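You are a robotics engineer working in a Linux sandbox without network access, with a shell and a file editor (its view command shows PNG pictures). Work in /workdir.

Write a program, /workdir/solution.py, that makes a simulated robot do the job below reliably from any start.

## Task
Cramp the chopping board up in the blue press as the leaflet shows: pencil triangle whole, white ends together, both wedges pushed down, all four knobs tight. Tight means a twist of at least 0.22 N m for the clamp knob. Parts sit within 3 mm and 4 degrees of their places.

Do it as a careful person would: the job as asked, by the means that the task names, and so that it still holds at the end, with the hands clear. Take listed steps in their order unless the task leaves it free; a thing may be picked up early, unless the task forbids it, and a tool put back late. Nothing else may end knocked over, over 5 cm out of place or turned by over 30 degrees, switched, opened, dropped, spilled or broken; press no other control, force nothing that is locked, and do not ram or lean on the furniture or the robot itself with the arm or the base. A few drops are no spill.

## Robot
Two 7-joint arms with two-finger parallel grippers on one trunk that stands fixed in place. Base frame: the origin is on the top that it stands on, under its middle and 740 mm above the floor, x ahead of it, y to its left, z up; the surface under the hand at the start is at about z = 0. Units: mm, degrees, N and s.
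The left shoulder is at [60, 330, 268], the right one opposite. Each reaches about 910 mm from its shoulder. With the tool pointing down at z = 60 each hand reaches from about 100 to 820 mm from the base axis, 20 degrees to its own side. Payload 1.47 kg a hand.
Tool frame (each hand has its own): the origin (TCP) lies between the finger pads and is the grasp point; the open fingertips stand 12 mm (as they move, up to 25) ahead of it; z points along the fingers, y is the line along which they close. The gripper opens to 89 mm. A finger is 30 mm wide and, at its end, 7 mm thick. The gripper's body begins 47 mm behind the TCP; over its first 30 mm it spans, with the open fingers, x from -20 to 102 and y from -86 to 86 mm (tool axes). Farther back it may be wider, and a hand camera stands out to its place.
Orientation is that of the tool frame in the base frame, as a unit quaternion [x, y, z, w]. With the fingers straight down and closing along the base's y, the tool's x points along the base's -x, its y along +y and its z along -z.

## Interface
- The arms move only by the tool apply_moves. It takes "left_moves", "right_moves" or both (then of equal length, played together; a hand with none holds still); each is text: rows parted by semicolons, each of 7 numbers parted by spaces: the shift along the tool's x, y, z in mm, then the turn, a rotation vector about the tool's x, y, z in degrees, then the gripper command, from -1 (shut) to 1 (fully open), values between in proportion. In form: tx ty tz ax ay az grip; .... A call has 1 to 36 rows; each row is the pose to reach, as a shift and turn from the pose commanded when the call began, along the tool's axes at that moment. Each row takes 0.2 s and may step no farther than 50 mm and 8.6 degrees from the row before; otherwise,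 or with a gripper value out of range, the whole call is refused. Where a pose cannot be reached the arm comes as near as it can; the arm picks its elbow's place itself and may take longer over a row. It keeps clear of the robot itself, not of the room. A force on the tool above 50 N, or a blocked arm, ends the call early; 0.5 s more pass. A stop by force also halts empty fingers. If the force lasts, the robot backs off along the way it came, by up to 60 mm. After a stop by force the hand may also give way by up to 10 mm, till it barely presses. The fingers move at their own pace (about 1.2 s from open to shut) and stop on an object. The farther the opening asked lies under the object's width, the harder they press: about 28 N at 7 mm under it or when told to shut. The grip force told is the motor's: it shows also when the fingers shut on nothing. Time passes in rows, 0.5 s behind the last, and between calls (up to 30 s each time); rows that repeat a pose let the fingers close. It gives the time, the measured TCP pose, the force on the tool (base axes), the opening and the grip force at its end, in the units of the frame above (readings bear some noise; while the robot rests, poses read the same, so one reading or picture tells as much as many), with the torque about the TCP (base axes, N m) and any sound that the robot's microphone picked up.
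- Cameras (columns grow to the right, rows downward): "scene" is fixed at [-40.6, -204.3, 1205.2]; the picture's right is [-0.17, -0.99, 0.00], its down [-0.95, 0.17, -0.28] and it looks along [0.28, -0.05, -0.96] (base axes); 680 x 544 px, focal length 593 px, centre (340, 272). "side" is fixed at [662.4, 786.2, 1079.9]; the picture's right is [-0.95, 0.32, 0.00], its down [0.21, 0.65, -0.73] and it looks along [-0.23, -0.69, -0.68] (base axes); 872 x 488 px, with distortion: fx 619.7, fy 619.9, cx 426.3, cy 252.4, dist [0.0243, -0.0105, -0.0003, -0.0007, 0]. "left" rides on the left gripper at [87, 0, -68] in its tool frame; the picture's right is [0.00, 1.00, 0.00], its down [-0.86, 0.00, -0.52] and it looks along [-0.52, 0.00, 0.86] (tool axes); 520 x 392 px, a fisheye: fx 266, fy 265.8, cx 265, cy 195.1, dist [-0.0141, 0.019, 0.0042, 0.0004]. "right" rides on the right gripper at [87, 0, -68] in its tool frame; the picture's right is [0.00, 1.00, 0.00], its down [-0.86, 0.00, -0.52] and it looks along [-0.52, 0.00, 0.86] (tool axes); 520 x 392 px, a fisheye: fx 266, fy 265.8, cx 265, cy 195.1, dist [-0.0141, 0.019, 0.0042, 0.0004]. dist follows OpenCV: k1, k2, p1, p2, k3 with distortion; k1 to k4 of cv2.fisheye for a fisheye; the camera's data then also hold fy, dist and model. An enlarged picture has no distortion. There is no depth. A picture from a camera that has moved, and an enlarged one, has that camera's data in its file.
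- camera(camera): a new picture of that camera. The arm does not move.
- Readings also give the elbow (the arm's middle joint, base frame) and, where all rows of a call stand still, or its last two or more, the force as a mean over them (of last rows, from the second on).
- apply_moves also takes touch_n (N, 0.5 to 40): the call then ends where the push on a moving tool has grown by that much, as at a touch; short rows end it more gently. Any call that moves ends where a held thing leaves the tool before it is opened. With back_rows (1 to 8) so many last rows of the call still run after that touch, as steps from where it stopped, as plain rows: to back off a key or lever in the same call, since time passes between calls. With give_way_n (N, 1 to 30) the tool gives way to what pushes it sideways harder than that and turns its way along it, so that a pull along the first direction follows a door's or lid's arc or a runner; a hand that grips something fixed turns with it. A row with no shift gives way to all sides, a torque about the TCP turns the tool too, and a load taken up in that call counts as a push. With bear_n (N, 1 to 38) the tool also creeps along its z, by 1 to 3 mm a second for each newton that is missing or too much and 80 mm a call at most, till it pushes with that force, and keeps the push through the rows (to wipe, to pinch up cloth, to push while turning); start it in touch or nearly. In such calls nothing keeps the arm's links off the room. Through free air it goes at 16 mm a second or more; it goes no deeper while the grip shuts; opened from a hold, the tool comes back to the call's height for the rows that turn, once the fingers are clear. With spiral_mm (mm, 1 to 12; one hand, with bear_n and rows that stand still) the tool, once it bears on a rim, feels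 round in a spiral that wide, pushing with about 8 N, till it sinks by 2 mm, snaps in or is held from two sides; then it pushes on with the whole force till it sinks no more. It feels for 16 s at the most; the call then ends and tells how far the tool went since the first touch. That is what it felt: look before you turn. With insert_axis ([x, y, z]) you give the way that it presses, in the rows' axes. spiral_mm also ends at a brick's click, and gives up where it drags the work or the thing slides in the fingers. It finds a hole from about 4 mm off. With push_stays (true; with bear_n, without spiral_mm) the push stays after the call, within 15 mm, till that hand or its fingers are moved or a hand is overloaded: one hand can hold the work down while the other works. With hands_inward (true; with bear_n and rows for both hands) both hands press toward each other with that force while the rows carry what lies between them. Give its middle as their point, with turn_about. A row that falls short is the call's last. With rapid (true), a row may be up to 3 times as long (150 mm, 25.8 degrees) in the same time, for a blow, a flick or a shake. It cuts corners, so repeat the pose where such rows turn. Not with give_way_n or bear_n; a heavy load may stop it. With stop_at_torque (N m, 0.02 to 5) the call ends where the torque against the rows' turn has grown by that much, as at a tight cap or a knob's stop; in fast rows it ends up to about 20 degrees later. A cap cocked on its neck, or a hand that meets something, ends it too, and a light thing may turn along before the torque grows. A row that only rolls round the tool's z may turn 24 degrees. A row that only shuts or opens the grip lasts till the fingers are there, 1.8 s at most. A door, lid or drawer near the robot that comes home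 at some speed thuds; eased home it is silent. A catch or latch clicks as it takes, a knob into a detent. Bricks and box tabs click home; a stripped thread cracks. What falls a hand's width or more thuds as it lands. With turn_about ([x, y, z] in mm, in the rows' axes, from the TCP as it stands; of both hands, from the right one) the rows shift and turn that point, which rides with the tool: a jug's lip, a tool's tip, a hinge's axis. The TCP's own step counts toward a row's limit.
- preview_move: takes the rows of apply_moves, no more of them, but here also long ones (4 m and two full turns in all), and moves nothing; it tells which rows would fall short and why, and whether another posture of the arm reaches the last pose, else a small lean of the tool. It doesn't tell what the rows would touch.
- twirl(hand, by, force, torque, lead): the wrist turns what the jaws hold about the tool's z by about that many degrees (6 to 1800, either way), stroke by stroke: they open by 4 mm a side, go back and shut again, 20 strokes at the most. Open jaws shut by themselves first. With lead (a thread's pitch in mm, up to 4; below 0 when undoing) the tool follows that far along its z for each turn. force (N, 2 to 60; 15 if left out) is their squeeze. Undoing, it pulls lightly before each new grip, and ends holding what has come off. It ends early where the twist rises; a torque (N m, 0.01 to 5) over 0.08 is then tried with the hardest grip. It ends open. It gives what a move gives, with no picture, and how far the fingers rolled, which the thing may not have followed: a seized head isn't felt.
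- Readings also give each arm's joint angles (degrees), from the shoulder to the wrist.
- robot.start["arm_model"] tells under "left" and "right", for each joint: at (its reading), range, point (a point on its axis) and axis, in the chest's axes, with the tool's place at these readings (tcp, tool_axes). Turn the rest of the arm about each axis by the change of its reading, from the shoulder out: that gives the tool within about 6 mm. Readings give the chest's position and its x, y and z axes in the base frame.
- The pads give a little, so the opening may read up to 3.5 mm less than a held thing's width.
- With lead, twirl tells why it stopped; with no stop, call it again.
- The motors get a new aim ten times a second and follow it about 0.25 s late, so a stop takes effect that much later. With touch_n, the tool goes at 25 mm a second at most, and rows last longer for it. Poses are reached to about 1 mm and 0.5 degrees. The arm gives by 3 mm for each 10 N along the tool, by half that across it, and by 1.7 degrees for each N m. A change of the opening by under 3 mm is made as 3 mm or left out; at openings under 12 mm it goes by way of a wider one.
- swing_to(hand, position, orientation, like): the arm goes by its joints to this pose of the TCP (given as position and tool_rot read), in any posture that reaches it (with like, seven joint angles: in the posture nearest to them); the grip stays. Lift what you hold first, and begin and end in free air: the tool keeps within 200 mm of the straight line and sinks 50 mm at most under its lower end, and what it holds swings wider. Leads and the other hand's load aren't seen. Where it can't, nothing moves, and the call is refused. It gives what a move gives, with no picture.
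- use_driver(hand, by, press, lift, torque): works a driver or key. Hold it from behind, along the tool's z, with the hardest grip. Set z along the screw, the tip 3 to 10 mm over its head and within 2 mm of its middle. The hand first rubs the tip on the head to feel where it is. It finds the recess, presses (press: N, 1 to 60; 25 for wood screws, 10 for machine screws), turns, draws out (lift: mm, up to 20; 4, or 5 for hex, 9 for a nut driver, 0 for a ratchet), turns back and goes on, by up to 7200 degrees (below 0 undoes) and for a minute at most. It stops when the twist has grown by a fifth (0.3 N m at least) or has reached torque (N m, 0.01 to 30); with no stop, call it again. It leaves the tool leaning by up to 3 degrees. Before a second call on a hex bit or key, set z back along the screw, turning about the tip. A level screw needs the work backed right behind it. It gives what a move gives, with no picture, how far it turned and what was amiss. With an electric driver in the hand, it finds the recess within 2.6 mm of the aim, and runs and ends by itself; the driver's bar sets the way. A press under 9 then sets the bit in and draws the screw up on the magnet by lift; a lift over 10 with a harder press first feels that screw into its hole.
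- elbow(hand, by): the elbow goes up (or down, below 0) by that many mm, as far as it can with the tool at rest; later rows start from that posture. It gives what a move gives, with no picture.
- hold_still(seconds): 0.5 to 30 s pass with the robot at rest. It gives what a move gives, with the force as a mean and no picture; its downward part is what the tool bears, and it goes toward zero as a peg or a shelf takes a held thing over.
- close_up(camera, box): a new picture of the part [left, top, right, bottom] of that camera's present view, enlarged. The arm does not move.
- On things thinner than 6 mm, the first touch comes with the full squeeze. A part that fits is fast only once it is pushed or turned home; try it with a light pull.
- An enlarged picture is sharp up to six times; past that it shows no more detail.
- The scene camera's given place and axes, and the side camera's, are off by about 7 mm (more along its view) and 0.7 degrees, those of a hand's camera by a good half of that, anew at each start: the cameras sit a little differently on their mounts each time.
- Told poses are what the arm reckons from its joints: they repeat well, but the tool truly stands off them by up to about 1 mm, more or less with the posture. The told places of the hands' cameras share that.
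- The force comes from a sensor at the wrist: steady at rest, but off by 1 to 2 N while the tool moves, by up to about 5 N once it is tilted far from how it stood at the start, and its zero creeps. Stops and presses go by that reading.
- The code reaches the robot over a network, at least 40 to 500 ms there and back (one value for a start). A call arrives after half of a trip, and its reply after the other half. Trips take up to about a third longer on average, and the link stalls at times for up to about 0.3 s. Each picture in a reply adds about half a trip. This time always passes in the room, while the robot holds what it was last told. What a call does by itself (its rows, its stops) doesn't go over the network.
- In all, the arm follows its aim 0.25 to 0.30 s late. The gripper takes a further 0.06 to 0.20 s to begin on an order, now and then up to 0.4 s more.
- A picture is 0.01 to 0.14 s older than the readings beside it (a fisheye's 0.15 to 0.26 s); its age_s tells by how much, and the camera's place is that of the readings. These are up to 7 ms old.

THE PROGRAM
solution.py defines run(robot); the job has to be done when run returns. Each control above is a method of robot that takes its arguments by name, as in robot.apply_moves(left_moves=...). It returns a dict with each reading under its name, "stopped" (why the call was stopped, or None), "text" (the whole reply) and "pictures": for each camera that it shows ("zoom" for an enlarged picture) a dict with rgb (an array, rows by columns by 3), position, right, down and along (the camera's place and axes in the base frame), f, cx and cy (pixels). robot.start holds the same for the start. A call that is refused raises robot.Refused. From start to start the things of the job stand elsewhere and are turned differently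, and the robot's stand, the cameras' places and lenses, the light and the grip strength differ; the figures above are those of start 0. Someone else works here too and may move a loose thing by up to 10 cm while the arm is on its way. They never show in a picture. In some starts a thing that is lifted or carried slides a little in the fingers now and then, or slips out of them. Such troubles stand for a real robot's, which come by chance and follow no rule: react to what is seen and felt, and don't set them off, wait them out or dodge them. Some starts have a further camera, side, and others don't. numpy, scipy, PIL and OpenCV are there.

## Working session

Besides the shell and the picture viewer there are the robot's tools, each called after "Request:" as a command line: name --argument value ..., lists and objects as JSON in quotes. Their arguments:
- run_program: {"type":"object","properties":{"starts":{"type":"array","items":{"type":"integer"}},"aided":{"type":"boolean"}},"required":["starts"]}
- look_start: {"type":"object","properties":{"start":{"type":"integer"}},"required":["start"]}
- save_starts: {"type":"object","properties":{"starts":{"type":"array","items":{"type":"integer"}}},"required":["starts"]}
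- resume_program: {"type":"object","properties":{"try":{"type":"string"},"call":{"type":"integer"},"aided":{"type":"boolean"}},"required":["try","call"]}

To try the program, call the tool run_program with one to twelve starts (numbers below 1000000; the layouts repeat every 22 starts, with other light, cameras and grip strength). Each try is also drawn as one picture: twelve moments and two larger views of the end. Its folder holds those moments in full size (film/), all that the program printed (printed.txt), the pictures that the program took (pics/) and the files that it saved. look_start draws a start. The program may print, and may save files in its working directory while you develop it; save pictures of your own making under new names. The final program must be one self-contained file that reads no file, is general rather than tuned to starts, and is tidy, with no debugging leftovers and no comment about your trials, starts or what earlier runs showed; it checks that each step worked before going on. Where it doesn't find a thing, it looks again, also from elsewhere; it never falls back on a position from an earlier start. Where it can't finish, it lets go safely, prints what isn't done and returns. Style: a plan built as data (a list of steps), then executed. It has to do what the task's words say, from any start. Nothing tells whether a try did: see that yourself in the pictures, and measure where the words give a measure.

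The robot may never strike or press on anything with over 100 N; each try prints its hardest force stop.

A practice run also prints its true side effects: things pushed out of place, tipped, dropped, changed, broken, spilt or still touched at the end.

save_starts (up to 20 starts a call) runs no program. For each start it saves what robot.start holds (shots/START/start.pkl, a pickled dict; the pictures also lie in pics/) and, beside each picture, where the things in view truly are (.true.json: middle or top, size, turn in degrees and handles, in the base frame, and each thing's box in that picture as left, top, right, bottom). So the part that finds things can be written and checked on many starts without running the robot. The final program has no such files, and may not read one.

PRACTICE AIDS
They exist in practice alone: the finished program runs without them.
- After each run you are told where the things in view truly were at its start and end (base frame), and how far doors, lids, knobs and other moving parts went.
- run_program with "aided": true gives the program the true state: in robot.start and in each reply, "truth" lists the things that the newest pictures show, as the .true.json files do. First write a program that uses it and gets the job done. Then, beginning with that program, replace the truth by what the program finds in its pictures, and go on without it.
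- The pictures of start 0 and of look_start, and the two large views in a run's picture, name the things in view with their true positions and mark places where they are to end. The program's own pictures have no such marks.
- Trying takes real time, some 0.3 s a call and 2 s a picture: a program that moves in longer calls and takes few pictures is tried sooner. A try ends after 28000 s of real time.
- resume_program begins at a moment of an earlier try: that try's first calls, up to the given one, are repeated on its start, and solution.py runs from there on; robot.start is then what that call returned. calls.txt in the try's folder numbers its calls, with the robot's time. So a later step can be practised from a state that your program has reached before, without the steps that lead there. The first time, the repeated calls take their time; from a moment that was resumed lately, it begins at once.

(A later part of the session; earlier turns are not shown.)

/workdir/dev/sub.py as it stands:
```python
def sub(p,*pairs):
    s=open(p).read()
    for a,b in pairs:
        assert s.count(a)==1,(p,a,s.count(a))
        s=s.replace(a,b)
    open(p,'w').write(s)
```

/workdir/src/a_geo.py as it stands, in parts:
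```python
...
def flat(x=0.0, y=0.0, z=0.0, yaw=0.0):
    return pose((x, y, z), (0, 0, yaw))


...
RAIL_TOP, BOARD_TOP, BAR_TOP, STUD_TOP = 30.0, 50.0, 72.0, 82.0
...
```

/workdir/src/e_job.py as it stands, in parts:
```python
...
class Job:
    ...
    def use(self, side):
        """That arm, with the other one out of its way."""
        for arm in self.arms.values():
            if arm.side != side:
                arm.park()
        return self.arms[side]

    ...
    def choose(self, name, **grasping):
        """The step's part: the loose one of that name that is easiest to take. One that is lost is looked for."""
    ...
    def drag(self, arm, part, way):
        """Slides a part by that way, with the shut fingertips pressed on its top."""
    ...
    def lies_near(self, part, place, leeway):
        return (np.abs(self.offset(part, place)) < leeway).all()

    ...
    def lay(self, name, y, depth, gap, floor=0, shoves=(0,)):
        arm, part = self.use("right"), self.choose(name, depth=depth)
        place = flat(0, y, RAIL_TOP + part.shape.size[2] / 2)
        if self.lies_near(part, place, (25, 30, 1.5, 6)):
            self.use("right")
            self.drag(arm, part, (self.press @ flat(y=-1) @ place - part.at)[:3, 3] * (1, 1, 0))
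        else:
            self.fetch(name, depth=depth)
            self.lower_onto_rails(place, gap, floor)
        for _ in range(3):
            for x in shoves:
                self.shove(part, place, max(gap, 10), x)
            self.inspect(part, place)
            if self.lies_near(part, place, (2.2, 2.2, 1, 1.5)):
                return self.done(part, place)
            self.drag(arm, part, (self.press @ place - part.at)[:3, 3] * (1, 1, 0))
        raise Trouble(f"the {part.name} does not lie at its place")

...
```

```bash
cd /workdir; cat src/b_see.py src/b_see2.py
```

```text
# ---------------------------------------------------------------- seeing

class Eye:
    """What is known of one hand's camera: how it sits on its mount, and how it shows the bench's colour."""

    def __init__(self):
        self.mount, self.calibrated, self.tint = np.eye(4), False, None

    def learn_tint(self, views):
        grid = np.stack(np.meshgrid(np.arange(120, 700, 8), np.arange(-850, 350, 8), 0), -1).reshape(-1, 3)
        tints = np.concatenate([view.sample(view.tint, grid[view.shows(grid)]) for view in views])
        self.tint = np.median(tints, axis=0)
        for reach in (0.1, 0.06, 0.04):
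            self.tint = tints[norm(tints - self.tint, axis=1) < reach].mean(0)


class View:
    """One picture of a hand's fisheye camera."""

    def __init__(self, picture, eye, tool, opening):
        self.eye, self.tool = eye, tool
        self.rgb = picture["rgb"].astype(np.float32)
        self.focal = np.array([picture["f"], picture.get("fy", picture["f"])])
        self.centre = np.array([picture["cx"], picture["cy"]]) - 0.5
        self.bend = np.r_[np.array(picture["dist"], float)[3::-1], 1.0]
        u, _, v = np.linalg.svd(np.array([picture["right"], picture["down"], picture["along"]], float).T)
        self.told = pose(picture["position"])
        self.told[:3, :3] = u @ v
        self.smooth = cv2.GaussianBlur(self.rgb, (0, 0), 0.6)
        logs = np.log(cv2.GaussianBlur(self.rgb, (0, 0), 1.0) + 4)
        self.light, self.tint = logs.mean(2), logs[..., :2] - logs[..., 1:]
        self.free = self.free_of_hand(opening)
        self.colours = {}

    @property
    def at(self):
        return self.told @ self.eye.mount

    def lens(self, points):
        """The pixels of points that are given in the camera's frame."""
        x, y, z = np.moveaxis(points, -1, 0)
        off = np.sqrt(x * x + y * y) + 1e-9
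        angle = np.minimum(np.arctan2(off, z), 1.5)
        scale = angle * np.polyval(self.bend.astype(x.dtype), angle * angle) / off
        return np.stack([way * scale * float(focal) + float(centre)
                         for way, focal, centre in zip((x, y), self.focal, self.centre)], -1)

    def pixels(self, points):
        return self.lens(moved(inv(self.at), points))

    def free_of_hand(self, opening):
        rows, columns = self.light.shape
        y, x = np.mgrid[:rows, :columns]
        free = (np.hypot(x - self.centre[0], y - self.centre[1]) < 1.08 * self.focal[0]) & (y < 0.885 * rows)
        free &= (x > 2) & (x < columns - 3) & (y > 2)
        hand = np.zeros((rows, columns), np.uint8)
        for prism in gripper(opening).fingers.prisms:
            hull = cv2.convexHull(np.int32(self.pixels(moved(self.tool, prism.reshape(-1, 3)))))
            cv2.fillConvexPoly(hand, hull, 1)
        hand[int(0.83 * rows):, :columns // 2 - 40] = hand[int(0.83 * rows):, columns // 2 + 40:] = 1
        margin = 9 if self.eye.calibrated else 29
        return np.float32(free & (cv2.dilate(hand, np.ones((margin, margin), np.uint8)) == 0))

    @staticmethod
    def read(image, pixels):
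        """The image's values at any array of pixels."""
        spots = np.float32(pixels).reshape(-1, 2)
        padded = np.vstack([spots, np.zeros((1000 - len(spots) % 1000, 2), np.float32)]).reshape(-1, 1000, 2)
        values = cv2.remap(image, padded, None, cv2.INTER_LINEAR)
        return values.reshape(-1, *image.shape[2:])[:len(spots)].reshape(pixels.shape[:-1] + image.shape[2:])

    def sample(self, image, points):
        return self.read(image, self.pixels(points))

    def shows(self, points):
        return self.sample(self.free, points) > 0.99

    def cover(self, shape, at):
        """The mask of the pixels that a part covers."""
        mask = np.zeros(self.light.shape, np.uint8)
        slices = [shape.skin[np.abs(shape.skin[:, 0] - x) < 30] for x in np.arange(-180, 181, 45)]
        for piece in shape.prisms if len(shape.prisms) > 1 else slices:
            if piece.size:
                cv2.fillConvexPoly(mask, cv2.convexHull(np.int32(self.pixels(moved(at, piece.reshape(-1, 3))) + 0.5)), 1)
        return mask

    def colour(self, kind):
        """For each pixel, from 0 to 1, how much it looks like that kind of thing."""
        if not self.colours:
            red, yellow = np.moveaxis(self.tint - self.eye.tint.astype(np.float32), 2, 0)
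            bench = np.float32((np.hypot(red, yellow) < 0.07) & (self.free > 0))
            weight = bench
            for _ in range(3):
                total, count = (cv2.resize(cv2.GaussianBlur(cv2.resize(image, None, fx=0.125, fy=0.125,
                                                                       interpolation=cv2.INTER_AREA), (0, 0), 5),
                                           self.light.shape[::-1]) for image in (self.light * weight, weight))
                usual = np.percentile(self.light[bench > 0] if bench.any() else self.light, 40)
                light = self.light - (total + 0.01 * usual) / (count + 0.01)
                weight = np.float32(bench * (np.abs(light + 0.1) < 0.25))
            grey = ramp(np.hypot(red + 0.25, yellow + 0.18), 0.14, 0.07)
            brass = ramp(yellow - np.abs(red), 0.25, 0.4)
            self.colours = {
                "press": ramp(-red, 0.22, 0.33) * ramp(-yellow, 0.08, 0.2) * (1 - 0.7 * grey),
                "leaflet": ramp(np.hypot(red + 0.23, yellow + 0.1), 0.2, 0.13) * ramp(light, 0.15, 0.35),
                "rack": ramp(light, -0.15, -0.45),
                "strip": ramp(-red, 0.22, 0.4) * ramp(yellow, -0.12, 0.0),
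                "wedge": ramp(red, 0.25, 0.42),
                "bar": ramp(red + 0.6 * yellow, 0.06, 0.14) * ramp(red, 0.36, 0.26) * ramp(red, 0, 0.06)
                       * ramp(light, 0.35, 0.2),
                "knob": np.maximum(grey * ramp(light, 0.3, 0.1), brass),
                "brass": brass,
                "stave": ramp(light, 0.15, 0.33) * ramp(np.abs(red + 0.05), 0.33, 0.26),
            }
        return np.float32(self.colours[kind])


def outline(shape, view, at, blockers):
    """Short pieces of the shape's edges that the view shows.

    Returns their middles and directions in the shape's frame, their weights, which side should be
    the brighter one, and the share of the outline that lies in the picture.
    """
    to_camera = inv(view.at) @ at
    eye = inv(to_camera)[:3, 3]
    first, last, normal_a, normal_b = shape.edges.transpose(1, 0, 2)
    sight = unit(eye - (first + last) / 2)
    facing_a, facing_b = (normal_a * sight).sum(1), (normal_b * sight).sum(1)
    crease = (facing_a > 0) & (facing_b > 0) & ((normal_a * normal_b).sum(1) < 0.6)
    used = np.flatnonzero(crease | ((facing_a > 0) != (facing_b > 0)))
    lengths = norm(view.lens(moved(to_camera, first[used])) - view.lens(moved(to_camera, last[used])), axis=1)
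    counts = np.clip(np.round(lengths / 7), 1, 60).astype(int)
    edge = np.repeat(used, counts)
    share = np.concatenate([(np.arange(count) + 0.5) / count for count in counts])[:, None]
    middles, directions = first[edge] + share * (last - first)[edge], unit(last - first)[edge]
    up_a, up_b = normal_a[edge] @ at[2, :3], normal_b[edge] @ at[2, :3]
    underside = (np.minimum(up_a, up_b) < -0.7) & (moved(at, middles)[:, 2] < BAR_TOP)
    weights = np.where(underside, 0.25, 1.0) * np.repeat(np.minimum(lengths / counts / 7, 1), counts)
    brighter = np.where((up_a > up_b)[:, None], -normal_b[edge], -normal_a[edge])
    brighter *= (crease[edge] & (np.abs(up_a - up_b) > 0.6))[:, None]
    open_to_eye = ~shape.hides(middles, eye)
    points = moved(at, middles)
    shown = open_to_eye & view.shows(points)
    for blocker in blockers:
        to_blocker = inv(blocker.at)
        shown &= ~blocker.shape.hides(moved(to_blocker, points), moved(to_blocker, view.at[:3, 3]))
    seen = weights[shown].sum() / max(weights[open_to_eye].sum(), 1e-6)
    return middles[shown], directions[shown], weights[shown], brighter[shown], seen


def find_edges(view, to_camera, pieces, span):
    """Looks across each piece for the picture's edge; returns its pixel, the way across and its contrast."""
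    middles, directions, _, brighter, _ = pieces
    pixels = view.lens(moved(to_camera, middles))
    along = unit(view.lens(moved(to_camera, middles + 0.3 * directions)) - pixels)
    across = along[:, ::-1] * (1, -1)
    side = np.sign(((view.lens(moved(to_camera, middles + 0.3 * brighter)) - pixels) * across).sum(1))
    steps = np.arange(-2 * span - 1.5, 2 * span + 1.51, 0.5)
    line = pixels[:, None] + steps[:, None] * across[:, None]
    profile = np.mean([view.read(view.smooth, line + k * along[:, None]) for k in (-2, -0.7, 0.7, 2)], axis=0)
    change, steps = profile[:, 3:] - profile[:, :-3], steps[:-3] + 0.75
    contrast = norm(change, axis=2) / (norm(profile, axis=2).mean(1, keepdims=True) + 20)
    contrast *= np.where(side[:, None] * change.sum(2) < 0, 0.3, 1)
    peaks = (contrast[:, 1:-1] >= contrast[:, :-2]) & (contrast[:, 1:-1] >= contrast[:, 2:])
    best = 1 + np.argmax(peaks * contrast[:, 1:-1] * np.exp(-0.5 * (steps[1:-1] / span) ** 2), axis=1)
    before, peak, after = (contrast[np.arange(len(best)), best + k] for k in (-1, 0, 1))
    fine = np.clip(0.25 * (after - before) / (np.abs(2 * peak - before - after) + 1e-9), -0.25, 0.25)
    return pixels + (steps[best] + fine)[:, None] * across, across, peak * peaks.any(1)


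Fit = namedtuple("Fit", "values support seen")


def align(shape, views, placing, spreads, spans, blockers=()):
    """Fits a shape's edges to the views.

    placing(values, view) gives the shape's pose for that view; spreads tell how far each value may be off.
    """
    values, spreads = np.zeros(len(spreads)), np.array(spreads, float)
    support = seen = 0.0
    for span in spans:
        marks = []
        for view in views:
            at = placing(values, view)
            pieces = outline(shape, view, at, blockers)
            seen = max(seen, pieces[4])
            if len(pieces[0]) > 2:
                marks.append((view, inv(view.at), pieces[0], pieces[2], *find_edges(view, inv(view.at) @ at, pieces, span)))
        if not marks:
            return Fit(values, 0.0, 0.0)

        def misses(trial):
            return np.concatenate([((view.lens(moved(to_camera @ placing(trial, view), middles)) - found) * across).sum(1)
                                   for view, to_camera, middles, _, found, across, _ in marks])
        weights, contrast = (np.concatenate([mark[k] for mark in marks]) for k in (3, 6))
        miss = misses(values)
        slopes = np.array([(misses(values + 0.01 * step) - miss) / 0.01 for step in np.eye(len(values))]).T
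        change = np.zeros(len(values))
        for scale in (span, 0.6 * span, 0.4 * span, 0.3 * span, 0.3 * span):
            trust = weights * contrast ** 2 / (contrast ** 2 + 0.04 ** 2) / (1 + ((miss + slopes @ change) / scale) ** 2)
            change = -np.linalg.solve(slopes.T @ (slopes * trust[:, None]) + np.diag(spreads ** -2),
                                      slopes.T @ (trust * miss) + values / spreads ** 2)
        values = values + change
        support = np.average(ramp(np.abs(miss + slopes @ change), 1.6, 0.6) * ramp(contrast, 0.015, 0.05), weights=weights)
    return Fit(values, support, seen)


def likeness(kind, shape, at, views, blockers=()):
    """From -1 to 1: how much more the shape's place looks like that kind than its surroundings do."""
    scores, weights, top_only = [], [], kind in ("stave", "bar") and abs(at[2, 0]) < 0.7
    points, normals = moved(at, shape.skin), shape.skin_normals @ at[:3, :3].T
    inner = moved(at, shape.skin * (1 - 5 / shape.size))
    for view in views:
        eye = view.at[:3, 3]
        facing = (unit(eye - points) * normals).sum(1).clip(0) * (normals[:, 2] > (0.5 if top_only else -1))
        weight = facing * view.shows(inner)
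        for blocker in blockers:
            weight = weight * ~blocker.shape.hides(moved(inv(blocker.at), points), moved(inv(blocker.at), eye))
        if weight.sum() > 0.25 * facing.sum():
            body = view.cover(shape, at)
            ring = cv2.dilate(body, np.ones((11, 11), np.uint8)) > cv2.dilate(body, np.ones((3, 3), np.uint8))
            colour = view.colour(kind)
            around = np.average(colour[ring], weights=view.free[ring] + 1e-6) if ring.any() else 0
            scores.append(np.average(view.sample(colour, inner), weights=weight) - around)
            weights.append(weight.sum() / norm(eye - at[:3, 3]) ** 2)
    return np.average(scores, weights=weights) if scores else None


CELL = 2.5


def plan_view(kind, views, area, height, blockers=()):
    """The kind's colour as seen from straight above, on a level at that height, and how well each cell is seen."""
    x, y = np.meshgrid(np.arange(*area[0], CELL), np.arange(*area[1], CELL), indexing="ij")
    points = np.stack([x, y, np.full(x.shape, height)], -1)
    total, count = np.zeros(x.shape, np.float32), np.zeros(x.shape, np.float32)
    for view in views:
        eye, pixels = view.at[:3, 3], view.pixels(points)
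        weight = view.read(view.free, pixels) * ((eye[2] - height) / norm(points - eye, axis=-1)) ** 8
        for blocker in blockers:
            weight *= ~blocker.shape.hides(moved(inv(blocker.at), points.reshape(-1, 3)),
                                           moved(inv(blocker.at), eye)).reshape(x.shape)
        total += weight * view.read(view.colour(kind), pixels)
        count += weight
    return total / (count + 0.003)


def spot(image, area, patches, yaws, most, apart):
    """The best places of a pattern in a plan view, as (score, x, y, yaw).

    The pattern is a list of patches (x range, y range, weight); a patch counts with its mean.
    """
    reach = int(max(np.hypot(np.abs(xs).max(), np.abs(ys).max()) for xs, ys, _ in patches) / CELL) + 2
    i, j = np.mgrid[-reach:reach + 1, -reach:reach + 1] * CELL
    scores = []
    for yaw in np.radians(yaws):
        x, y = i * np.cos(yaw) + j * np.sin(yaw), j * np.cos(yaw) - i * np.sin(yaw)
        pattern = np.zeros(x.shape, np.float32)
        for xs, ys, weight in patches:
            inside = np.prod([ramp(v - low, -2, 2) * ramp(high - v, -2, 2) for v, (low, high) in ((x, xs), (y, ys))], axis=0)
            pattern += weight * inside / inside.sum()
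        scores.append(cv2.filter2D(image, -1, pattern, borderType=cv2.BORDER_CONSTANT))
    best, yaw_index = np.max(scores, axis=0), np.argmax(scores, axis=0)
    i, j = np.indices(best.shape) * CELL
    found = []
    for _ in range(most):
        peak = np.unravel_index(best.argmax(), best.shape)
        yaw = yaws[yaw_index[peak]]
        found.append((best[peak], area[0][0] + i[peak], area[1][0] + j[peak], yaw))
        c, s, di, dj = np.cos(np.radians(yaw)), np.sin(np.radians(yaw)), i - i[peak], j - j[peak]
        best = np.where((np.abs(di * c + dj * s) < apart[0]) & (np.abs(dj * c - di * s) < apart[1]), -9, best)
    return found


def rectangle(length, width):
    """The pattern of a rectangle that stands out from what is around it."""
    a, b = length / 2, width / 2
    ends = min(0.25, 0.1 + 0.15 * width / length)
    return [((-a, a), (-b, b), 1.0),
            ((-a, a), (b + 2, b + 10), ends - 0.5), ((-a, a), (-b - 10, -b - 2), ends - 0.5),
            ((a + 2, a + 10), (-b, b), -ends), ((-a - 10, -a - 2), (-b, b), -ends)]


def settle(shape, at, views, spans=(5, 3, 2, 1.5), blockers=(), free=False):
    """Refines a pose by its edges: on its level, or freely. Returns the pose and the fit."""
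    def placing(values, _):
        shift, turn = (values[:3], values[3:]) if free else ((*values[:2], 0), (0, 0, values[2]))
        return pose(at[:3, 3] + shift, turn) @ pose(-at[:3, 3]) @ at
    turn = 300 / max(shape.radius, 20)
    fit = align(shape, views, placing, (10, 10, 10, turn, turn, turn) if free else (10, 10, turn), spans, blockers)
    return placing(fit.values, None), fit


def pencil_match(at, views):
    """How well the marks on a stave's top agree with each stave of the board, as it lies and turned end for end."""
    x, y = np.meshgrid(np.arange(-80, 80.1, 1.5), np.arange(-12, 12.1, 1.5), indexing="ij")
    points = moved(at, np.stack([x, y, np.full(x.shape, 10.0)], -1))
    ends = [moved(at, [(side * along, across, 10) for along in (102, 104, 106) for across in (-8, 0, 8)]) for side in (-1, 1)]
    total, count, whiteness = np.zeros(x.shape), np.full(x.shape, 1e-20), np.zeros((2, 2))
    for view in (view for view in views if unit(view.at[:3, 3] - at[:3, 3]) @ at[:3, 2] > 0.2):
        weight = norm(view.at[:3, 3] - at[:3, 3]) ** -6
        light, shown = np.float32(np.log(view.sample(view.smooth, points).mean(-1) + 4)), view.shows(points)
        paper = cv2.blur(cv2.dilate(light * shown, np.ones((9, 9), np.uint8)), (5, 5))
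        total += weight * shown * (paper - light).clip(0, 1)
        count += weight * shown
        for k, end in enumerate(ends):
            if view.shows(end).all():
                whiteness[k] += weight * np.array([-view.sample(view.tint, end).sum(-1).mean() + view.eye.tint.sum(), 1])
    shown = count > 1e-19
    dark = (total / count)[shown]
    white = ramp(whiteness[:, 0] / (whiteness[:, 1] + 1e-25), 0.1, 0.3) - 0.5 * (whiteness[:, 1] > 0)
    scores = np.zeros((len(STAVES), 2))
    for (k, place), (way, sign) in itertools.product(enumerate(STAVE_PLACES), enumerate((1, -1))):
        spots, nearest = np.stack([sign * x, sign * y + place], -1)[shown], np.inf
        for a, b in zip(PENCIL_TRIANGLE, np.roll(PENCIL_TRIANGLE, 1, axis=0)):
            share = ((spots - a) @ (b - a) / ((b - a) @ (b - a))).clip(0, 1)
            nearest = np.minimum(nearest, norm(spots - a - share[:, None] * (b - a), axis=1))
        line = np.exp(-0.5 * (nearest / 2.5) ** 2)
        if len(dark) > 50:
            scores[k, way] = unit(dark - dark.mean()) @ unit(line - line.mean()) + 0.2 * sign * (white[0] - white[1])
    return scores


def calibrate(eye, views, press, blockers=()):
    """Finds how the camera sits on its mount from views of the press; returns the press's pose and the fit."""
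    def mount_of(values):
        return pose(values[3:6], values[6:])

    def press_of(values):
        return flat(press[0, 3] + values[0], press[1, 3] + values[1], 0, yaw_of(press) + values[2])

    def placing(values, view):
        return view.at @ inv(view.told @ mount_of(values)) @ press_of(values)
    fit = align(PRESS, views, placing, (10, 10, 2, 4, 4, 6, 0.5, 0.5, 0.5), (7, 5, 4, 3, 2, 1.5, 1.5), blockers)
    eye.mount, eye.calibrated = mount_of(fit.values), True
    return press_of(fit.values), fit


# ---------------------------------------------------------------- finding a part that has fallen

RESTS = {"stave": [np.eye(4), turned(x=90)], "strip": [np.eye(4), turned(x=90)], "bar": [np.eye(4), turned(x=90)],
         "wedge": [np.eye(4), turned(y=90 - WEDGE_SLOPE), turned(x=90), FLIPPED],
         "knob": [np.eye(4), turned(y=90), turned(y=64), FLIPPED]}


def relief(things, area):
    """How high the things stand on each cell of the area; their walls are set back a little."""
    x, y = np.meshgrid(np.arange(*area[0], CELL), np.arange(*area[1], CELL), indexing="ij")
    heights = np.zeros(x.shape, np.float32)
    for thing in things:
        near = np.hypot(x - thing.at[0, 3], y - thing.at[1, 3]) < thing.shape.radius
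        feet = moved(inv(thing.at), np.stack([x[near], y[near], 0 * x[near]], -1))
        for normals, offsets in thing.shape.planes:
            rate = normals @ thing.at[2, :3]
            share = (offsets - 2 - feet @ normals.T) / np.where(np.abs(rate) < 1e-6, 1e-6, rate)
            top, bottom = share[:, rate > -1e-6].min(1), share[:, rate <= -1e-6].max(1)
            heights[near] = np.maximum(heights[near], np.where(top > bottom, top + 2, 0))
    return heights


class Clues:
    """The edges and colours in a view that the known things do not account for."""

    def __init__(self, view, kind, things):
        self.view, lines, bodies = view, *np.zeros((2, *view.light.shape), np.uint8)
        for thing in things:
            middles, directions, *_ = outline(thing.shape, view, thing.at, [other for other in things if other is not thing])
            for ends in zip(*(view.pixels(moved(thing.at, middles + k * directions)) for k in (-4, 4))):
                cv2.line(lines, *np.int32(np.round(ends)).tolist(), 1, 3)
            if thing.kind == kind:
                bodies |= view.cover(thing.shape, thing.at)
        self.colour = view.colour(kind) * (1 - 0.5 * np.float32(bodies))
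        slopes = [cv2.Sobel(view.smooth, -1, *order, scale=0.2) / (norm(view.smooth, axis=2, keepdims=True) + 20)
                  for order in ((1, 0), (0, 1))]
        across = np.array([norm(slopes[1] * np.cos(angle) - slopes[0] * np.sin(angle), axis=2)
                           for angle in np.arange(8) * np.pi / 8])
        self.edges = np.float32(ramp(across - 1.5 * np.roll(across, 4, axis=0), 0.01, 0.12) * (1 - 0.65 * lines))

    def rate(self, shape, turns, middles, blur):
        """Sums of edge evidence and of colour evidence, each with its weight, for many poses of the shape."""
        view = self.view
        to_camera = np.float32(inv(view.at))
        turns, middles = to_camera[:3, :3] @ turns, middles @ to_camera[:3, :3].T + to_camera[:3, 3]

        def placed(points):
            return np.float32(points) @ turns.transpose(0, 2, 1) + middles[:, None]

        def cells(pixels):
            columns, rows = np.moveaxis(np.int32(pixels + 0.5), -1, 0)
            return rows.clip(0, view.free.shape[0] - 1), columns.clip(0, view.free.shape[1] - 1)
        spots, directions, normal_a, normal_b, lengths = shape.edge_spots
        eyes = -np.einsum("nij,ni->nj", turns, middles)
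        facing_a, facing_b = (eyes @ normal.T > (normal * spots).sum(1) for normal in (normal_a, normal_b))
        weights = lengths * ((facing_a != facing_b) + 0.4 * (facing_a & facing_b & ((normal_a * normal_b).sum(1) < 0.6)))
        pixels = view.lens(placed(spots))
        along = view.lens(placed(spots + directions)) - pixels
        bins = np.int32(np.arctan2(along[..., 1], along[..., 0]) * 8 / np.pi + 8.5) % 8
        width = 2 * int(blur) + 1
        edges = np.array([cv2.GaussianBlur(cv2.dilate(image, np.ones((width, width), np.uint8)), (0, 0), blur)
                          for image in self.edges])
        edge, inner = cells(pixels), cells(view.lens(placed(spots * (1 - 7 / shape.size))))
        shown, free = weights * view.free[edge], view.free[inner]
        return np.array([(shown * edges[(bins, *edge)]).sum(1), np.maximum(shown.sum(1), 0.4 * weights.sum(1)),
                         (free * self.colour[inner]).sum(1), free.sum(1) + 1])


def hunt(part, views, area, things):
    """Likely poses of a part that may lie anyhow on the bench or on the things, by breeding guesses.

    A guess holds a rest, x, y, yaw and two angles of lean. Returns the best poses, each with whether it leans.
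    """
    shape, chance, corner = part.shape, np.random.default_rng(1), np.array(area)[:, 0]
    heights, clues = relief(things, area), [Clues(view, part.kind, things) for view in views]
    rests, body = np.array(RESTS[part.kind])[:, :3, :3], shape.points[::len(shape.points) // 150 + 1]
    body = np.float32(np.vstack([body, shape.corners]))

    def placed(guesses):
        turns = Rotation.from_euler("xyz", guesses[:, [5, 4, 3]], degrees=True).as_matrix() @ rests[np.int32(guesses[:, 0])]
        points = body @ np.float32(turns).transpose(0, 2, 1)
        cells = np.int32((points[..., :2] + np.float32(guesses[:, None, 1:3] - corner)) / CELL + 0.5)
        ground = heights[cells[..., 0].clip(0, heights.shape[0] - 1), cells[..., 1].clip(0, heights.shape[1] - 1)]
        return np.float32(turns), np.float32(np.c_[guesses[:, 1:3], (ground - points[..., 2]).max(1)])

    def rated(guesses, blur):
        turns, middles = placed(guesses)
        edge, edge_weight, colour, colour_weight = sum(clue.rate(shape, turns, middles, blur) for clue in clues)
        return edge / edge_weight * (0.15 + colour / colour_weight) * np.where(guesses[:, 4:].any(1), 0.93, 1)

    def fittest(guesses, scores, count):
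        guesses = guesses[np.argsort(-scores)]
        niches = np.c_[guesses[:, 0], guesses[:, 1:3] / (0.3 * shape.radius + 10), guesses[:, 3] % 360 / 45,
                       guesses[:, 4:].any(1)]
        return guesses[np.sort(np.unique(np.floor(niches), axis=0, return_index=True)[1])[:count]]
    ground = np.stack([*(np.indices(heights.shape) * CELL + corner[:, None, None]), heights + 18], -1).reshape(-1, 3)
    sights = np.array([clue.view.sample(clue.view.free, ground) for clue in clues])
    odds = ((sights * [clue.view.sample(clue.colour, ground) for clue in clues]).sum(0) / (sights.sum(0) + 0.3)) ** 4 + 1e-4
    count, lean = 12000, np.array([min(25, 900 / shape.radius), 25])
    guesses = np.c_[chance.integers(len(rests), size=count), ground[chance.choice(len(odds), count, p=odds / odds.sum()), :2],
                    chance.uniform(0, 360, count), chance.normal(0, lean, (count, 2)) * (chance.random((count, 2)) < 0.4)]
    for parents, blur in ((300, 4), (200, 3), (100, 2.5), (60, 2), (40, 1.5), (30, 1), (20, 1), (12, 0.7), (12, 0.7)):
        best = fittest(guesses, rated(guesses, blur), parents)
        young = np.repeat(best, 3000 // parents, axis=0)
        steps = chance.normal(size=young.shape) * (chance.random(young.shape) < 0.6) * blur
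        steps *= (0, max(1.5, shape.radius / 15), 1.5, 150 / shape.radius, *(lean / 8))
        steps[:, 1:3] = Rotation.from_euler("z", young[:, 3:4], degrees=True).apply(np.c_[steps[:, 1:3], steps[:, 0]])[:, :2]
        young += steps
        young[chance.random(len(young)) < 0.25, 4:] = 0
        changed = chance.random(len(young)) < 0.1
        young[changed, 0] = chance.integers(len(rests), size=changed.sum())
        guesses = np.vstack([best, young])
    best = fittest(guesses, rated(guesses, 0.7), 12)
    return [(np.block([[turn, middle[:, None]], [np.eye(4)[3:]]]), guess[4:].any()) for guess, turn, middle in zip(best, *placed(best))]
```

```bash
cd /workdir; cat dev/hooks.py build.sh log.sh resume.sh dev/_truth.py; ls runs | tail -20
```

```text
# ================= dev hooks
import time as _time, functools as _ft, traceback as _tb, pickle as _pk
np.set_printoptions(precision=1, suppress=True, linewidth=200)
_S = dict(calls=0, pics=0, t=0, depth=0, job=None)
def _p(at):
    return 'None' if at is None else f"({at[0,3]:.1f},{at[1,3]:.1f},{at[2,3]:.1f} y{yaw_of(at):.1f} t{min(tilt_of(at),180-tilt_of(at)):.1f})"
def _s(v):
    if isinstance(v, np.ndarray) and v.shape == (4, 4): return _p(v)
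    if isinstance(v, Thing): return v.name + _p(v.at)
    if isinstance(v, Arm): return v.side
    if isinstance(v, Grasp): return f"G[{v.score:.1f} {_p(v.tool)} o{v.opening:.0f}]"
    if isinstance(v, Fit): return f"Fit[s{v.support:.2f} seen{v.seen:.2f} {np.round(v.values,1)}]"
    if isinstance(v, (float, np.floating)): return f"{v:.2f}"
    if isinstance(v, (Job, Bench, View, Eye, Shape)) or callable(v): return ''
    if isinstance(v, (list, tuple)): return '[' + ','.join(_s(x) for x in v[:5]).strip(',') + ']'
    return str(v)
def _trace(owner, name, after=None, enter=False):
    f = getattr(owner, name, None) if owner else globals().get(name)
    if f is None: return
    static = owner and isinstance(owner.__dict__.get(name), staticmethod)
    @_ft.wraps(f)
    def g(*a, **k):
        head = name + '(' + ' '.join(x for x in [_s(v) for v in a] + [f'{n}={_s(v)}' for n, v in k.items()] if x) + ')'
        if enter: print(f"#{_S['calls']} t{_S['t']:.0f} >> {head}")
        r = f(*a, **k)
        if not enter or r is not None: print(f"#{_S['calls']}   {head} -> {_s(r)} {after(*a) if after else ''}")
        return r
    if owner: setattr(owner, name, staticmethod(g) if static else g)
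    else: globals()[name] = g
def _st(a, *_):
    s = f"| {_p(a.tool)} f{a.force} m{np.round(a.moment*100).astype(int)} w{a.width}"
    if a.held is not None: s += ' part' + _p(inv(a.bench.press.at) @ a.tool @ a.hold)
    return s + (' STOP:' + a.stopped[:90] if a.stopped and 'as was asked' not in a.stopped else '')
for _n in ('feel', 'bear', 'roll', 'grip', 'shift'): _trace(Arm, _n, _st)
_trace(Arm, 'travel', lambda a, g, *_: f"err{a.tool[:3,3]-g[:3,3]} q{a.joints.round()}")
_trace(Arm, 'look', lambda a: f"pic{_S['pics']}")
_trace(Arm, 'check_hold', lambda a: 'hold' + _p(a.hold) + str(turn_of(DOWN @ a.hold).round(1)))
for _n in ('fetch', 'search', 'put_aside', 'recover', 'lower_onto_rails', 'shove', 'push_down', 'wind', 'rearrange', 'drag', 'loosen', 'search_near', 'spare_place'): _trace(Job, _n, enter=True)
_trace(Job, 'locate', lambda j, a, p, *_: _s(p)); _trace(Job, 'inspect', lambda j, p, place, *_: str(np.array(j.offset(p, place))))
_trace(Bench, 'find_fallen')
for _n in ('pick_up', 'set_down'): _trace(None, _n, enter=True)
_trace(None, 'calibrate')
_trace(Thing, 'lose')
_align = align
def align(*a, **k):
    r = _align(*a, **k)
    import sys
    who = sys._getframe(1).f_code.co_name, sys._getframe(2).f_code.co_name
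    if who[0] == 'refit' and who[1] == 'check_hold' or 'inspect' in who: print('      ', who[1], _s(r))
    return r
class _Robot:
    def __init__(s, r): s.r = r; s.start = r.start; s.Refused = r.Refused
    def __getattr__(s, n):
        def f(*a, **k):
            _S['calls'] += 1
            r = getattr(s.r, n)(*a, **k)
            _S['t'] = r.get('time', _S['t']) or _S['t']; _S['pics'] += len(r.get('pictures') or {})
            if 'crack' in r['text']: print('!!SOUND crack')
            if n in ('elbow', 'swing_to'): print('   ', n, k, r.get(k['hand'] + '_joint angles'))
            return r
        return f
def _dump(job):
    import json
    def r(a): return None if a is None else np.round(a, 5).tolist()
    b = job.bench
    return json.dumps(dict(things=[(r(t.at), r(t.place), r(t.last_seen), getattr(t, 'height', None)) for t in [b.press, b.leaflet, b.rack] + b.parts],
        border=r(b.border), eyes=[(r(a.eye.mount), r(a.eye.tint)) for a in job.arms.values()]))
def _load(job, text):
    import json
    d = json.loads(text); b = job.bench
    def r(a): return None if a is None else np.array(a)
    for t, (at, place, seen, h) in zip([b.press, b.leaflet, b.rack] + b.parts, d['things']):
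        t.at, t.place, t.last_seen, t.height = r(at), r(place), r(seen), h
    b.border = np.float32(d['border'])
    for a, (m, t) in zip(job.arms.values(), d['eyes']): a.eye.mount, a.eye.tint, a.eye.calibrated = r(m), r(t), True
def _wrapstep(n, st):
    def skill(job, **k):
        _S['job'] = job
        if _S.get('state'): _load(job, _S.pop('state'))
        if n and _S.get('step') != n:
            with open('states.txt', 'a') as f: f.write(f"{n} {_S['calls']} {_dump(job)}\n")
        _S['step'] = n
        print(f"#{_S['calls']} t{_S['t']:.0f} ===== {n} {st.what} {k} real{_time.time()-_S['t0']:.0f}")
        st.skill(job, **k)
        if st.skill.__name__ == 'survey':
            for t in job.bench.things(): print('   ', _s(t), end='')
            print('\n    missing', [p.name for p in job.bench.parts if p.at is None])
    return Step(st.what, skill, st.details)
PLAN = [_wrapstep(n, st) for n, st in enumerate(PLAN)]
_attempt = attempt
def attempt(action):
    def act():
        try: action()
        except Trouble: print('!!TROUBLE', end=' '); raise
    return _attempt(act)
_run = run
def run(robot):
    _S['t0'] = _time.time()
    try: _run(_Robot(robot))
    except Exception: print('!!CRASH', _tb.format_exc())
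    print(f"END calls {_S['calls']} pics {_S['pics']} t{_S['t']} real{_time.time()-_S['t0']:.0f}")
    print('\n' * 3000)
#!/bin/bash
cd /workdir
cat src/*.py > solution.py
[ "$1" = final ] || cat dev/hooks.py >> solution.py
for f in "${@:2}"; do cat $f >> solution.py; done
python3 -c "import solution" && wc -l solution.py
#!/bin/bash
# log.sh RUNDIR [from-pattern] [to-pattern]
grep -v '^$' /workdir/runs/$1/printed.txt | cut -c1-${W:-210} | sed -n "/${2:-.}/,/${3:-^END}/p"
#!/bin/bash
# resume.sh RUNDIR STEP [extra files]
cd /workdir
python3 - "$1" "$2" <<'P'
import sys,glob
run,step=sys.argv[1],int(sys.argv[2])
f=glob.glob(f'runs/{run}/**/states.txt',recursive=True)[0]
for line in open(f):
    n,calls,text=line.split(' ',2)
    if int(n)==step:
        open('dev/_resume.py','w').write(f"\n_S['state']={text.strip()!r}\n_S['calls']={calls}\nPLAN=PLAN[{step}:]\n")
        print('resume',run,'call',calls)
P
./build.sh dev dev/_resume.py "${@:3}"

def _tr(arm, name):
    r = arm.robot.camera(camera='right')
    _S['calls'] -= 0
    print('      truth', [(t['centre'], t['tilt']) for t in r['truth'] if name in t['name'] and t['centre'][2] > 35])
_sh = Arm.shift
def _shift(a, w):
    _sh(a, w); _tr(a, 'wedge')
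Arm.shift = _shift
_lg = Arm.let_go
def _letgo(a, m):
    k = a.held.kind; _lg(a, m); _tr(a, k)
Arm.let_go = _letgo
_lf = Arm.lift
def _lift(a, m):
    _lf(a, m); _tr(a, 'wedge')
Arm.lift = _lift
PLAN = PLAN[:3]
007_start4
007_start7
008_start0
009_start0
010_start0
011_start0
012_start0
013_start0
013_start4
014_start0
015_start0
015_start4
016_start0
016_start4
016_start7
017_start7
018_start7
019_start7
020_start7
021_start7
```

```bash
cd /workdir; python3 - <<'P'
import sys; sys.path.insert(0,'dev')
from sub import sub
sub('src/b_see.py',("            if len(pieces[0]) > 2:","            if pieces[2].sum() > 1:"))
sub('src/e_job.py',("""        arm, part = self.use("right"), self.choose(name, depth=depth)
        place = flat(0, y, RAIL_TOP + part.shape.size[2] / 2)
        if self.lies_near(part, place, (25, 30, 1.5, 6)):
            self.use("right")
            self.drag(arm, part,""","""        arm, part = self.arm, self.choose(name, depth=depth)
        place = flat(0, y, RAIL_TOP + part.shape.size[2] / 2)
        if self.lies_near(part, place, (25, 30, 1.5, 6)):
            self.drag(self.use("right"), part,"""))
P
./build.sh dev
```

```text
1888 solution.py
```

Request:
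run_program --starts '[0,3,4,5,8,12]'

```text
start 0: the program ran to its end; ended at 1141 s after 541 calls; force stops 0; side effects: none; picture: runs/022_start0/film.png
truly, at the start (base frame, mm): marked stave middle [238.0, -575.0, 10.0], turned 104.0 degrees; marked stave middle [241.0, -19.0, 10.0], turned 86.0 degrees; marked stave middle [214.0, -490.0, 10.0], turned -94.0 degrees; marked stave middle [247.0, 131.0, 10.0], turned -90.0 degrees; marked stave middle [265.0, -664.0, 10.0], turned 93.0 degrees; marked stave middle [259.0, 49.0, 10.0], turned -91.0 degrees; green packing strip middle [437.0, -165.0, 9.0], turned -19.0 degrees; clamping bar middle [297.0, 191.0, 11.0], turned -2.0 degrees; red wedge middle [589.0, 13.0, 30.0], turned 21.0 degrees; green packing strip middle [441.0, -428.0, 9.0], turned 19.0 degrees; clamping bar middle [485.0, -821.0, 11.0], turned -174.0 degrees; red wedge middle [327.0, 264.0, 30.0], turned -160.0 degrees; clamp knob middle [425.0, -747.0, 15.0], turned 9.0 degrees; clamp knob middle [531.0, -565.0, 15.0], turned 93.0 degrees; clamp knob middle [556.0, -679.0, 15.0], turned -150.0 degrees; clamp knob middle [426.0, 126.0, 15.0], turned -119.0 degrees
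truly, at the end (base frame, mm): marked stave middle [265.0, -161.0, 40.0], turned -90.0 degrees; marked stave middle [265.0, -200.0, 40.0], turned -90.0 degrees; marked stave middle [266.0, -241.0, 40.0], turned -90.0 degrees; marked stave middle [266.0, -283.0, 40.0], turned -90.0 degrees; marked stave middle [266.0, -324.0, 40.0], turned -90.0 degrees; marked stave middle [266.0, -363.0, 40.0], turned -90.0 degrees; green packing strip middle [265.0, -391.0, 39.0], turned -90.0 degrees; clamping bar middle [340.0, -270.0, 61.0], turned -90.0 degrees; red wedge middle [299.0, -406.0, 49.0], turned -90.0 degrees; green packing strip middle [266.0, -136.0, 39.0], turned 90.0 degrees; clamping bar middle [427.0, -651.0, 11.0], turned 135.0 degrees; red wedge middle [232.0, -406.0, 50.0], turned 90.0 degrees; clamp knob middle [425.0, -747.0, 15.0], turned 9.0 degrees; clamp knob middle [531.0, -565.0, 15.0], turned 93.0 degrees; clamp knob middle [556.0, -679.0, 15.0], turned -150.0 degrees; clamp knob middle [426.0, 126.0, 15.0], turned -119.0 degrees

start 3: the program ran to its end; ended at 943 s after 430 calls; force stops 0; side effects: none; picture: runs/022_start3/film.png
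truly, at the start (base frame, mm): marked stave middle [423.0, -640.0, 10.0], turned 86.0 degrees; marked stave middle [277.0, -33.0, 10.0], turned 96.0 degrees; marked stave middle [260.0, -508.0, 10.0], turned -77.0 degrees; marked stave middle [375.0, 143.0, 10.0], turned -87.0 degrees; marked stave middle [96.0, -622.0, 10.0], turned -91.0 degrees; marked stave middle [230.0, 61.0, 10.0], turned -89.0 degrees; green packing strip middle [461.0, -144.0, 9.0], turned 4.0 degrees; clamping bar middle [366.0, 272.0, 11.0], turned -3.0 degrees; red wedge middle [670.0, -52.0, 30.0], turned -141.0 degrees; green packing strip middle [486.0, -366.0, 9.0], turned 23.0 degrees; clamping bar middle [348.0, -768.0, 11.0], turned -179.0 degrees; red wedge middle [515.0, -211.0, 30.0], turned 13.0 degrees; clamp knob middle [463.0, -564.0, 15.0], turned -107.0 degrees; clamp knob middle [583.0, -628.0, 15.0], turned -166.0 degrees; clamp knob middle [418.0, -829.0, 15.0], turned -118.0 degrees; clamp knob middle [555.0, 153.0, 15.0], turned -13.0 degrees
truly, at the end (base frame, mm): marked stave middle [316.0, -161.0, 40.0], turned -90.0 degrees; marked stave middle [316.0, -200.0, 40.0], turned -90.0 degrees; marked stave middle [316.0, -241.0, 40.0], turned -90.0 degrees; marked stave middle [316.0, -283.0, 40.0], turned -90.0 degrees; marked stave middle [316.0, -324.0, 40.0], turned -90.0 degrees; marked stave middle [316.0, -363.0, 40.0], turned -90.0 degrees; green packing strip middle [316.0, -391.0, 39.0], turned 90.0 degrees; clamping bar middle [366.0, 272.0, 11.0], turned -3.0 degrees; red wedge middle [282.0, -406.0, 49.0], turned 90.0 degrees; green packing strip middle [317.0, -136.0, 39.0], turned 90.0 degrees; clamping bar middle [391.0, -270.0, 61.0], turned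 90.0 degrees; red wedge middle [350.0, -406.0, 50.0], turned -90.0 degrees; clamp knob middle [463.0, -564.0, 15.0], turned -107.0 degrees; clamp knob middle [583.0, -628.0, 15.0], turned -166.0 degrees; clamp knob middle [418.0, -829.0, 15.0], turned -118.0 degrees; clamp knob middle [555.0, 153.0, 15.0], turned -13.0 degrees

start 4: the program ran to its end; ended at 1874 s after 952 calls; force stops 0; side effects: none; picture: runs/022_start4/film.png
truly, at the start (base frame, mm): marked stave middle [292.0, -600.0, 10.0], turned -89.0 degrees; marked stave middle [285.0, -15.0, 10.0], turned 92.0 degrees; marked stave middle [212.0, -501.0, 10.0], turned -114.0 degrees; marked stave middle [326.0, 122.0, 10.0], turned -88.0 degrees; marked stave middle [167.0, -683.0, 10.0], turned 75.0 degrees; marked stave middle [315.0, 55.0, 10.0], turned -90.0 degrees; green packing strip middle [484.0, -132.0, 9.0], turned -168.0 degrees; clamping bar middle [426.0, 194.0, 11.0], turned 2.0 degrees; red wedge middle [318.0, 274.0, 30.0], turned 82.0 degrees; green packing strip middle [492.0, -388.0, 9.0], turned 8.0 degrees; clamping bar middle [425.0, -790.0, 11.0], turned -4.0 degrees; red wedge middle [646.0, 55.0, 30.0], turned 132.0 degrees; clamp knob middle [450.0, -549.0, 15.0], turned -35.0 degrees; clamp knob middle [513.0, -715.0, 15.0], turned 146.0 degrees; clamp knob middle [337.0, -671.0, 15.0], turned 96.0 degrees; clamp knob middle [514.0, 105.0, 15.0], turned -89.0 degrees
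truly, at the end (base frame, mm): marked stave middle [316.0, -161.0, 40.0], turned -90.0 degrees; marked stave middle [315.0, -200.0, 40.0], turned -90.0 degrees; marked stave middle [316.0, -241.0, 40.0], turned -90.0 degrees; marked stave middle [316.0, -283.0, 40.0], turned -90.0 degrees; marked stave middle [316.0, -324.0, 40.0], turned -90.0 degrees; marked stave middle [315.0, -363.0, 40.0], turned -90.0 degrees; green packing strip middle [315.0, -391.0, 39.0], turned 90.0 degrees; clamping bar middle [240.0, -270.0, 62.0], turned -90.0 degrees; red wedge middle [349.0, -406.0, 48.0], turned -90.0 degrees; green packing strip middle [315.0, -136.0, 39.0], turned 90.0 degrees; clamping bar middle [391.0, -269.0, 61.0], turned -90.0 degrees; red wedge middle [281.0, -406.0, 50.0], turned -90.0 degrees; clamp knob middle [390.0, -442.0, 87.0], turned 119.0 degrees; clamp knob middle [240.0, -98.0, 89.0], turned -35.0 degrees; clamp knob middle [390.0, -98.0, 87.0], turned -46.0 degrees; clamp knob middle [240.0, -442.0, 86.0], turned -179.0 degrees

start 5: the program ran to its end; ended at 1039 s after 480 calls; force stops 0; side effects: none; picture: runs/022_start5/film.png
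truly, at the start (base frame, mm): marked stave middle [390.0, -599.0, 10.0], turned -95.0 degrees; marked stave middle [286.0, -16.0, 10.0], turned 94.0 degrees; marked stave middle [316.0, -523.0, 10.0], turned -90.0 degrees; marked stave middle [195.0, 136.0, 10.0], turned -98.0 degrees; marked stave middle [287.0, -671.0, 10.0], turned 95.0 degrees; marked stave middle [315.0, 55.0, 10.0], turned -90.0 degrees; green packing strip middle [478.0, -170.0, 9.0], turned 1.0 degrees; clamping bar middle [390.0, 250.0, 11.0], turned -177.0 degrees; red wedge middle [512.0, 128.0, 30.0], turned -23.0 degrees; green packing strip middle [396.0, -485.0, 9.0], turned 90.0 degrees; clamping bar middle [470.0, -753.0, 11.0], turned -4.0 degrees; red wedge middle [539.0, 43.0, 30.0], turned 151.0 degrees; clamp knob middle [529.0, -314.0, 15.0], turned -12.0 degrees; clamp knob middle [450.0, -420.0, 15.0], turned -152.0 degrees; clamp knob middle [561.0, -564.0, 15.0], turned 56.0 degrees; clamp knob middle [672.0, 75.0, 15.0], turned -97.0 degrees
truly, at the end (base frame, mm): marked stave middle [315.0, -161.0, 40.0], turned -90.0 degrees; marked stave middle [316.0, -200.0, 40.0], turned -90.0 degrees; marked stave middle [315.0, -241.0, 40.0], turned -90.0 degrees; marked stave middle [315.0, -283.0, 40.0], turned -90.0 degrees; marked stave middle [316.0, -324.0, 40.0], turned -90.0 degrees; marked stave middle [316.0, -363.0, 40.0], turned -90.0 degrees; green packing strip middle [315.0, -392.0, 39.0], turned -90.0 degrees; clamping bar middle [390.0, 250.0, 11.0], turned -177.0 degrees; red wedge middle [282.0, -406.0, 50.0], turned -90.0 degrees; green packing strip middle [315.0, -136.0, 39.0], turned 90.0 degrees; clamping bar middle [408.0, -725.0, 11.0], turned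 0.0 degrees; red wedge middle [348.0, -406.0, 50.0], turned -90.0 degrees; clamp knob middle [529.0, -314.0, 15.0], turned -12.0 degrees; clamp knob middle [450.0, -420.0, 15.0], turned -152.0 degrees; clamp knob middle [561.0, -564.0, 15.0], turned 56.0 degrees; clamp knob middle [672.0, 75.0, 15.0], turned -97.0 degrees

start 8: the program ran to its end; ended at 1644 s after 789 calls; force stops 0; side effects: none; picture: runs/022_start8/film.png
truly, at the start (base frame, mm): marked stave middle [272.0, -607.0, 10.0], turned -86.0 degrees; marked stave middle [263.0, -26.0, 10.0], turned 88.0 degrees; marked stave middle [259.0, -541.0, 10.0], turned -89.0 degrees; marked stave middle [248.0, 122.0, 10.0], turned -90.0 degrees; marked stave middle [371.0, -681.0, 10.0], turned 92.0 degrees; marked stave middle [264.0, 45.0, 10.0], turned -88.0 degrees; green packing strip middle [411.0, -219.0, 9.0], turned -2.0 degrees; clamping bar middle [294.0, 193.0, 11.0], turned 0.0 degrees; red wedge middle [450.0, -73.0, 30.0], turned 41.0 degrees; green packing strip middle [184.0, -491.0, 9.0], turned 93.0 degrees; clamping bar middle [309.0, -754.0, 11.0], turned 3.0 degrees; red wedge middle [508.0, 116.0, 30.0], turned 80.0 degrees; clamp knob middle [435.0, -519.0, 15.0], turned 135.0 degrees; clamp knob middle [455.0, -423.0, 15.0], turned -100.0 degrees; clamp knob middle [494.0, -594.0, 15.0], turned 162.0 degrees; clamp knob middle [291.0, 282.0, 15.0], turned -116.0 degrees
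truly, at the end (base frame, mm): marked stave middle [266.0, -161.0, 40.0], turned -90.0 degrees; marked stave middle [265.0, -200.0, 40.0], turned -90.0 degrees; marked stave middle [266.0, -241.0, 40.0], turned -90.0 degrees; marked stave middle [266.0, -283.0, 40.0], turned -90.0 degrees; marked stave middle [266.0, -324.0, 40.0], turned -90.0 degrees; marked stave middle [266.0, -363.0, 40.0], turned -90.0 degrees; green packing strip middle [265.0, -391.0, 39.0], turned -90.0 degrees; clamping bar middle [191.0, -270.0, 61.0], turned 90.0 degrees; red wedge middle [300.0, -406.0, 50.0], turned -90.0 degrees; green packing strip middle [266.0, -136.0, 39.0], turned 90.0 degrees; clamping bar middle [341.0, -270.0, 61.0], turned -90.0 degrees; red wedge middle [232.0, -406.0, 49.0], turned -90.0 degrees; clamp knob middle [340.0, -442.0, 87.0], turned -138.0 degrees; clamp knob middle [340.0, -98.0, 87.0], turned -28.0 degrees; clamp knob middle [190.0, -98.0, 87.0], turned 39.0 degrees; clamp knob middle [190.0, -442.0, 87.0], turned 136.0 degrees

start 12: the program ran to its end; ended at 1100 s after 525 calls; force stops 0; side effects: none; picture: runs/022_start12/film.png
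truly, at the start (base frame, mm): marked stave middle [489.0, -845.0, 10.0], turned -121.0 degrees; marked stave middle [286.0, -8.0, 10.0], turned 91.0 degrees; marked stave middle [204.0, -504.0, 10.0], turned -118.0 degrees; marked stave middle [234.0, 117.0, 10.0], turned -89.0 degrees; marked stave middle [298.0, -655.0, 10.0], turned 83.0 degrees; marked stave middle [315.0, 55.0, 10.0], turned -90.0 degrees; green packing strip middle [413.0, -65.0, 9.0], turned 88.0 degrees; clamping bar middle [264.0, 206.0, 11.0], turned 5.0 degrees; red wedge middle [500.0, 290.0, 30.0], turned 98.0 degrees; green packing strip middle [450.0, -539.0, 9.0], turned -9.0 degrees; clamping bar middle [328.0, -723.0, 11.0], turned 179.0 degrees; red wedge middle [575.0, 138.0, 30.0], turned 91.0 degrees; clamp knob middle [676.0, -509.0, 15.0], turned -61.0 degrees; clamp knob middle [565.0, -510.0, 15.0], turned -16.0 degrees; clamp knob middle [461.0, -383.0, 15.0], turned -101.0 degrees; clamp knob middle [495.0, 145.0, 15.0], turned 28.0 degrees
truly, at the end (base frame, mm): marked stave middle [316.0, -161.0, 40.0], turned -90.0 degrees; marked stave middle [315.0, -200.0, 40.0], turned -90.0 degrees; marked stave middle [316.0, -241.0, 40.0], turned -90.0 degrees; marked stave middle [316.0, -283.0, 40.0], turned -90.0 degrees; marked stave middle [316.0, -324.0, 40.0], turned -90.0 degrees; marked stave middle [316.0, -363.0, 40.0], turned -90.0 degrees; green packing strip middle [316.0, -392.0, 39.0], turned 90.0 degrees; clamping bar middle [264.0, 206.0, 11.0], turned 5.0 degrees; red wedge middle [282.0, -406.0, 51.0], turned -90.0 degrees; green packing strip middle [315.0, -136.0, 39.0], turned 90.0 degrees; clamping bar middle [316.0, -727.0, 11.0], turned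 -180.0 degrees; red wedge middle [350.0, -406.0, 50.0], turned -90.0 degrees; clamp knob middle [676.0, -509.0, 15.0], turned -61.0 degrees; clamp knob middle [565.0, -510.0, 15.0], turned -16.0 degrees; clamp knob middle [461.0, -383.0, 15.0], turned -101.0 degrees; clamp knob middle [495.0, 145.0, 15.0], turned 28.0 degrees
```

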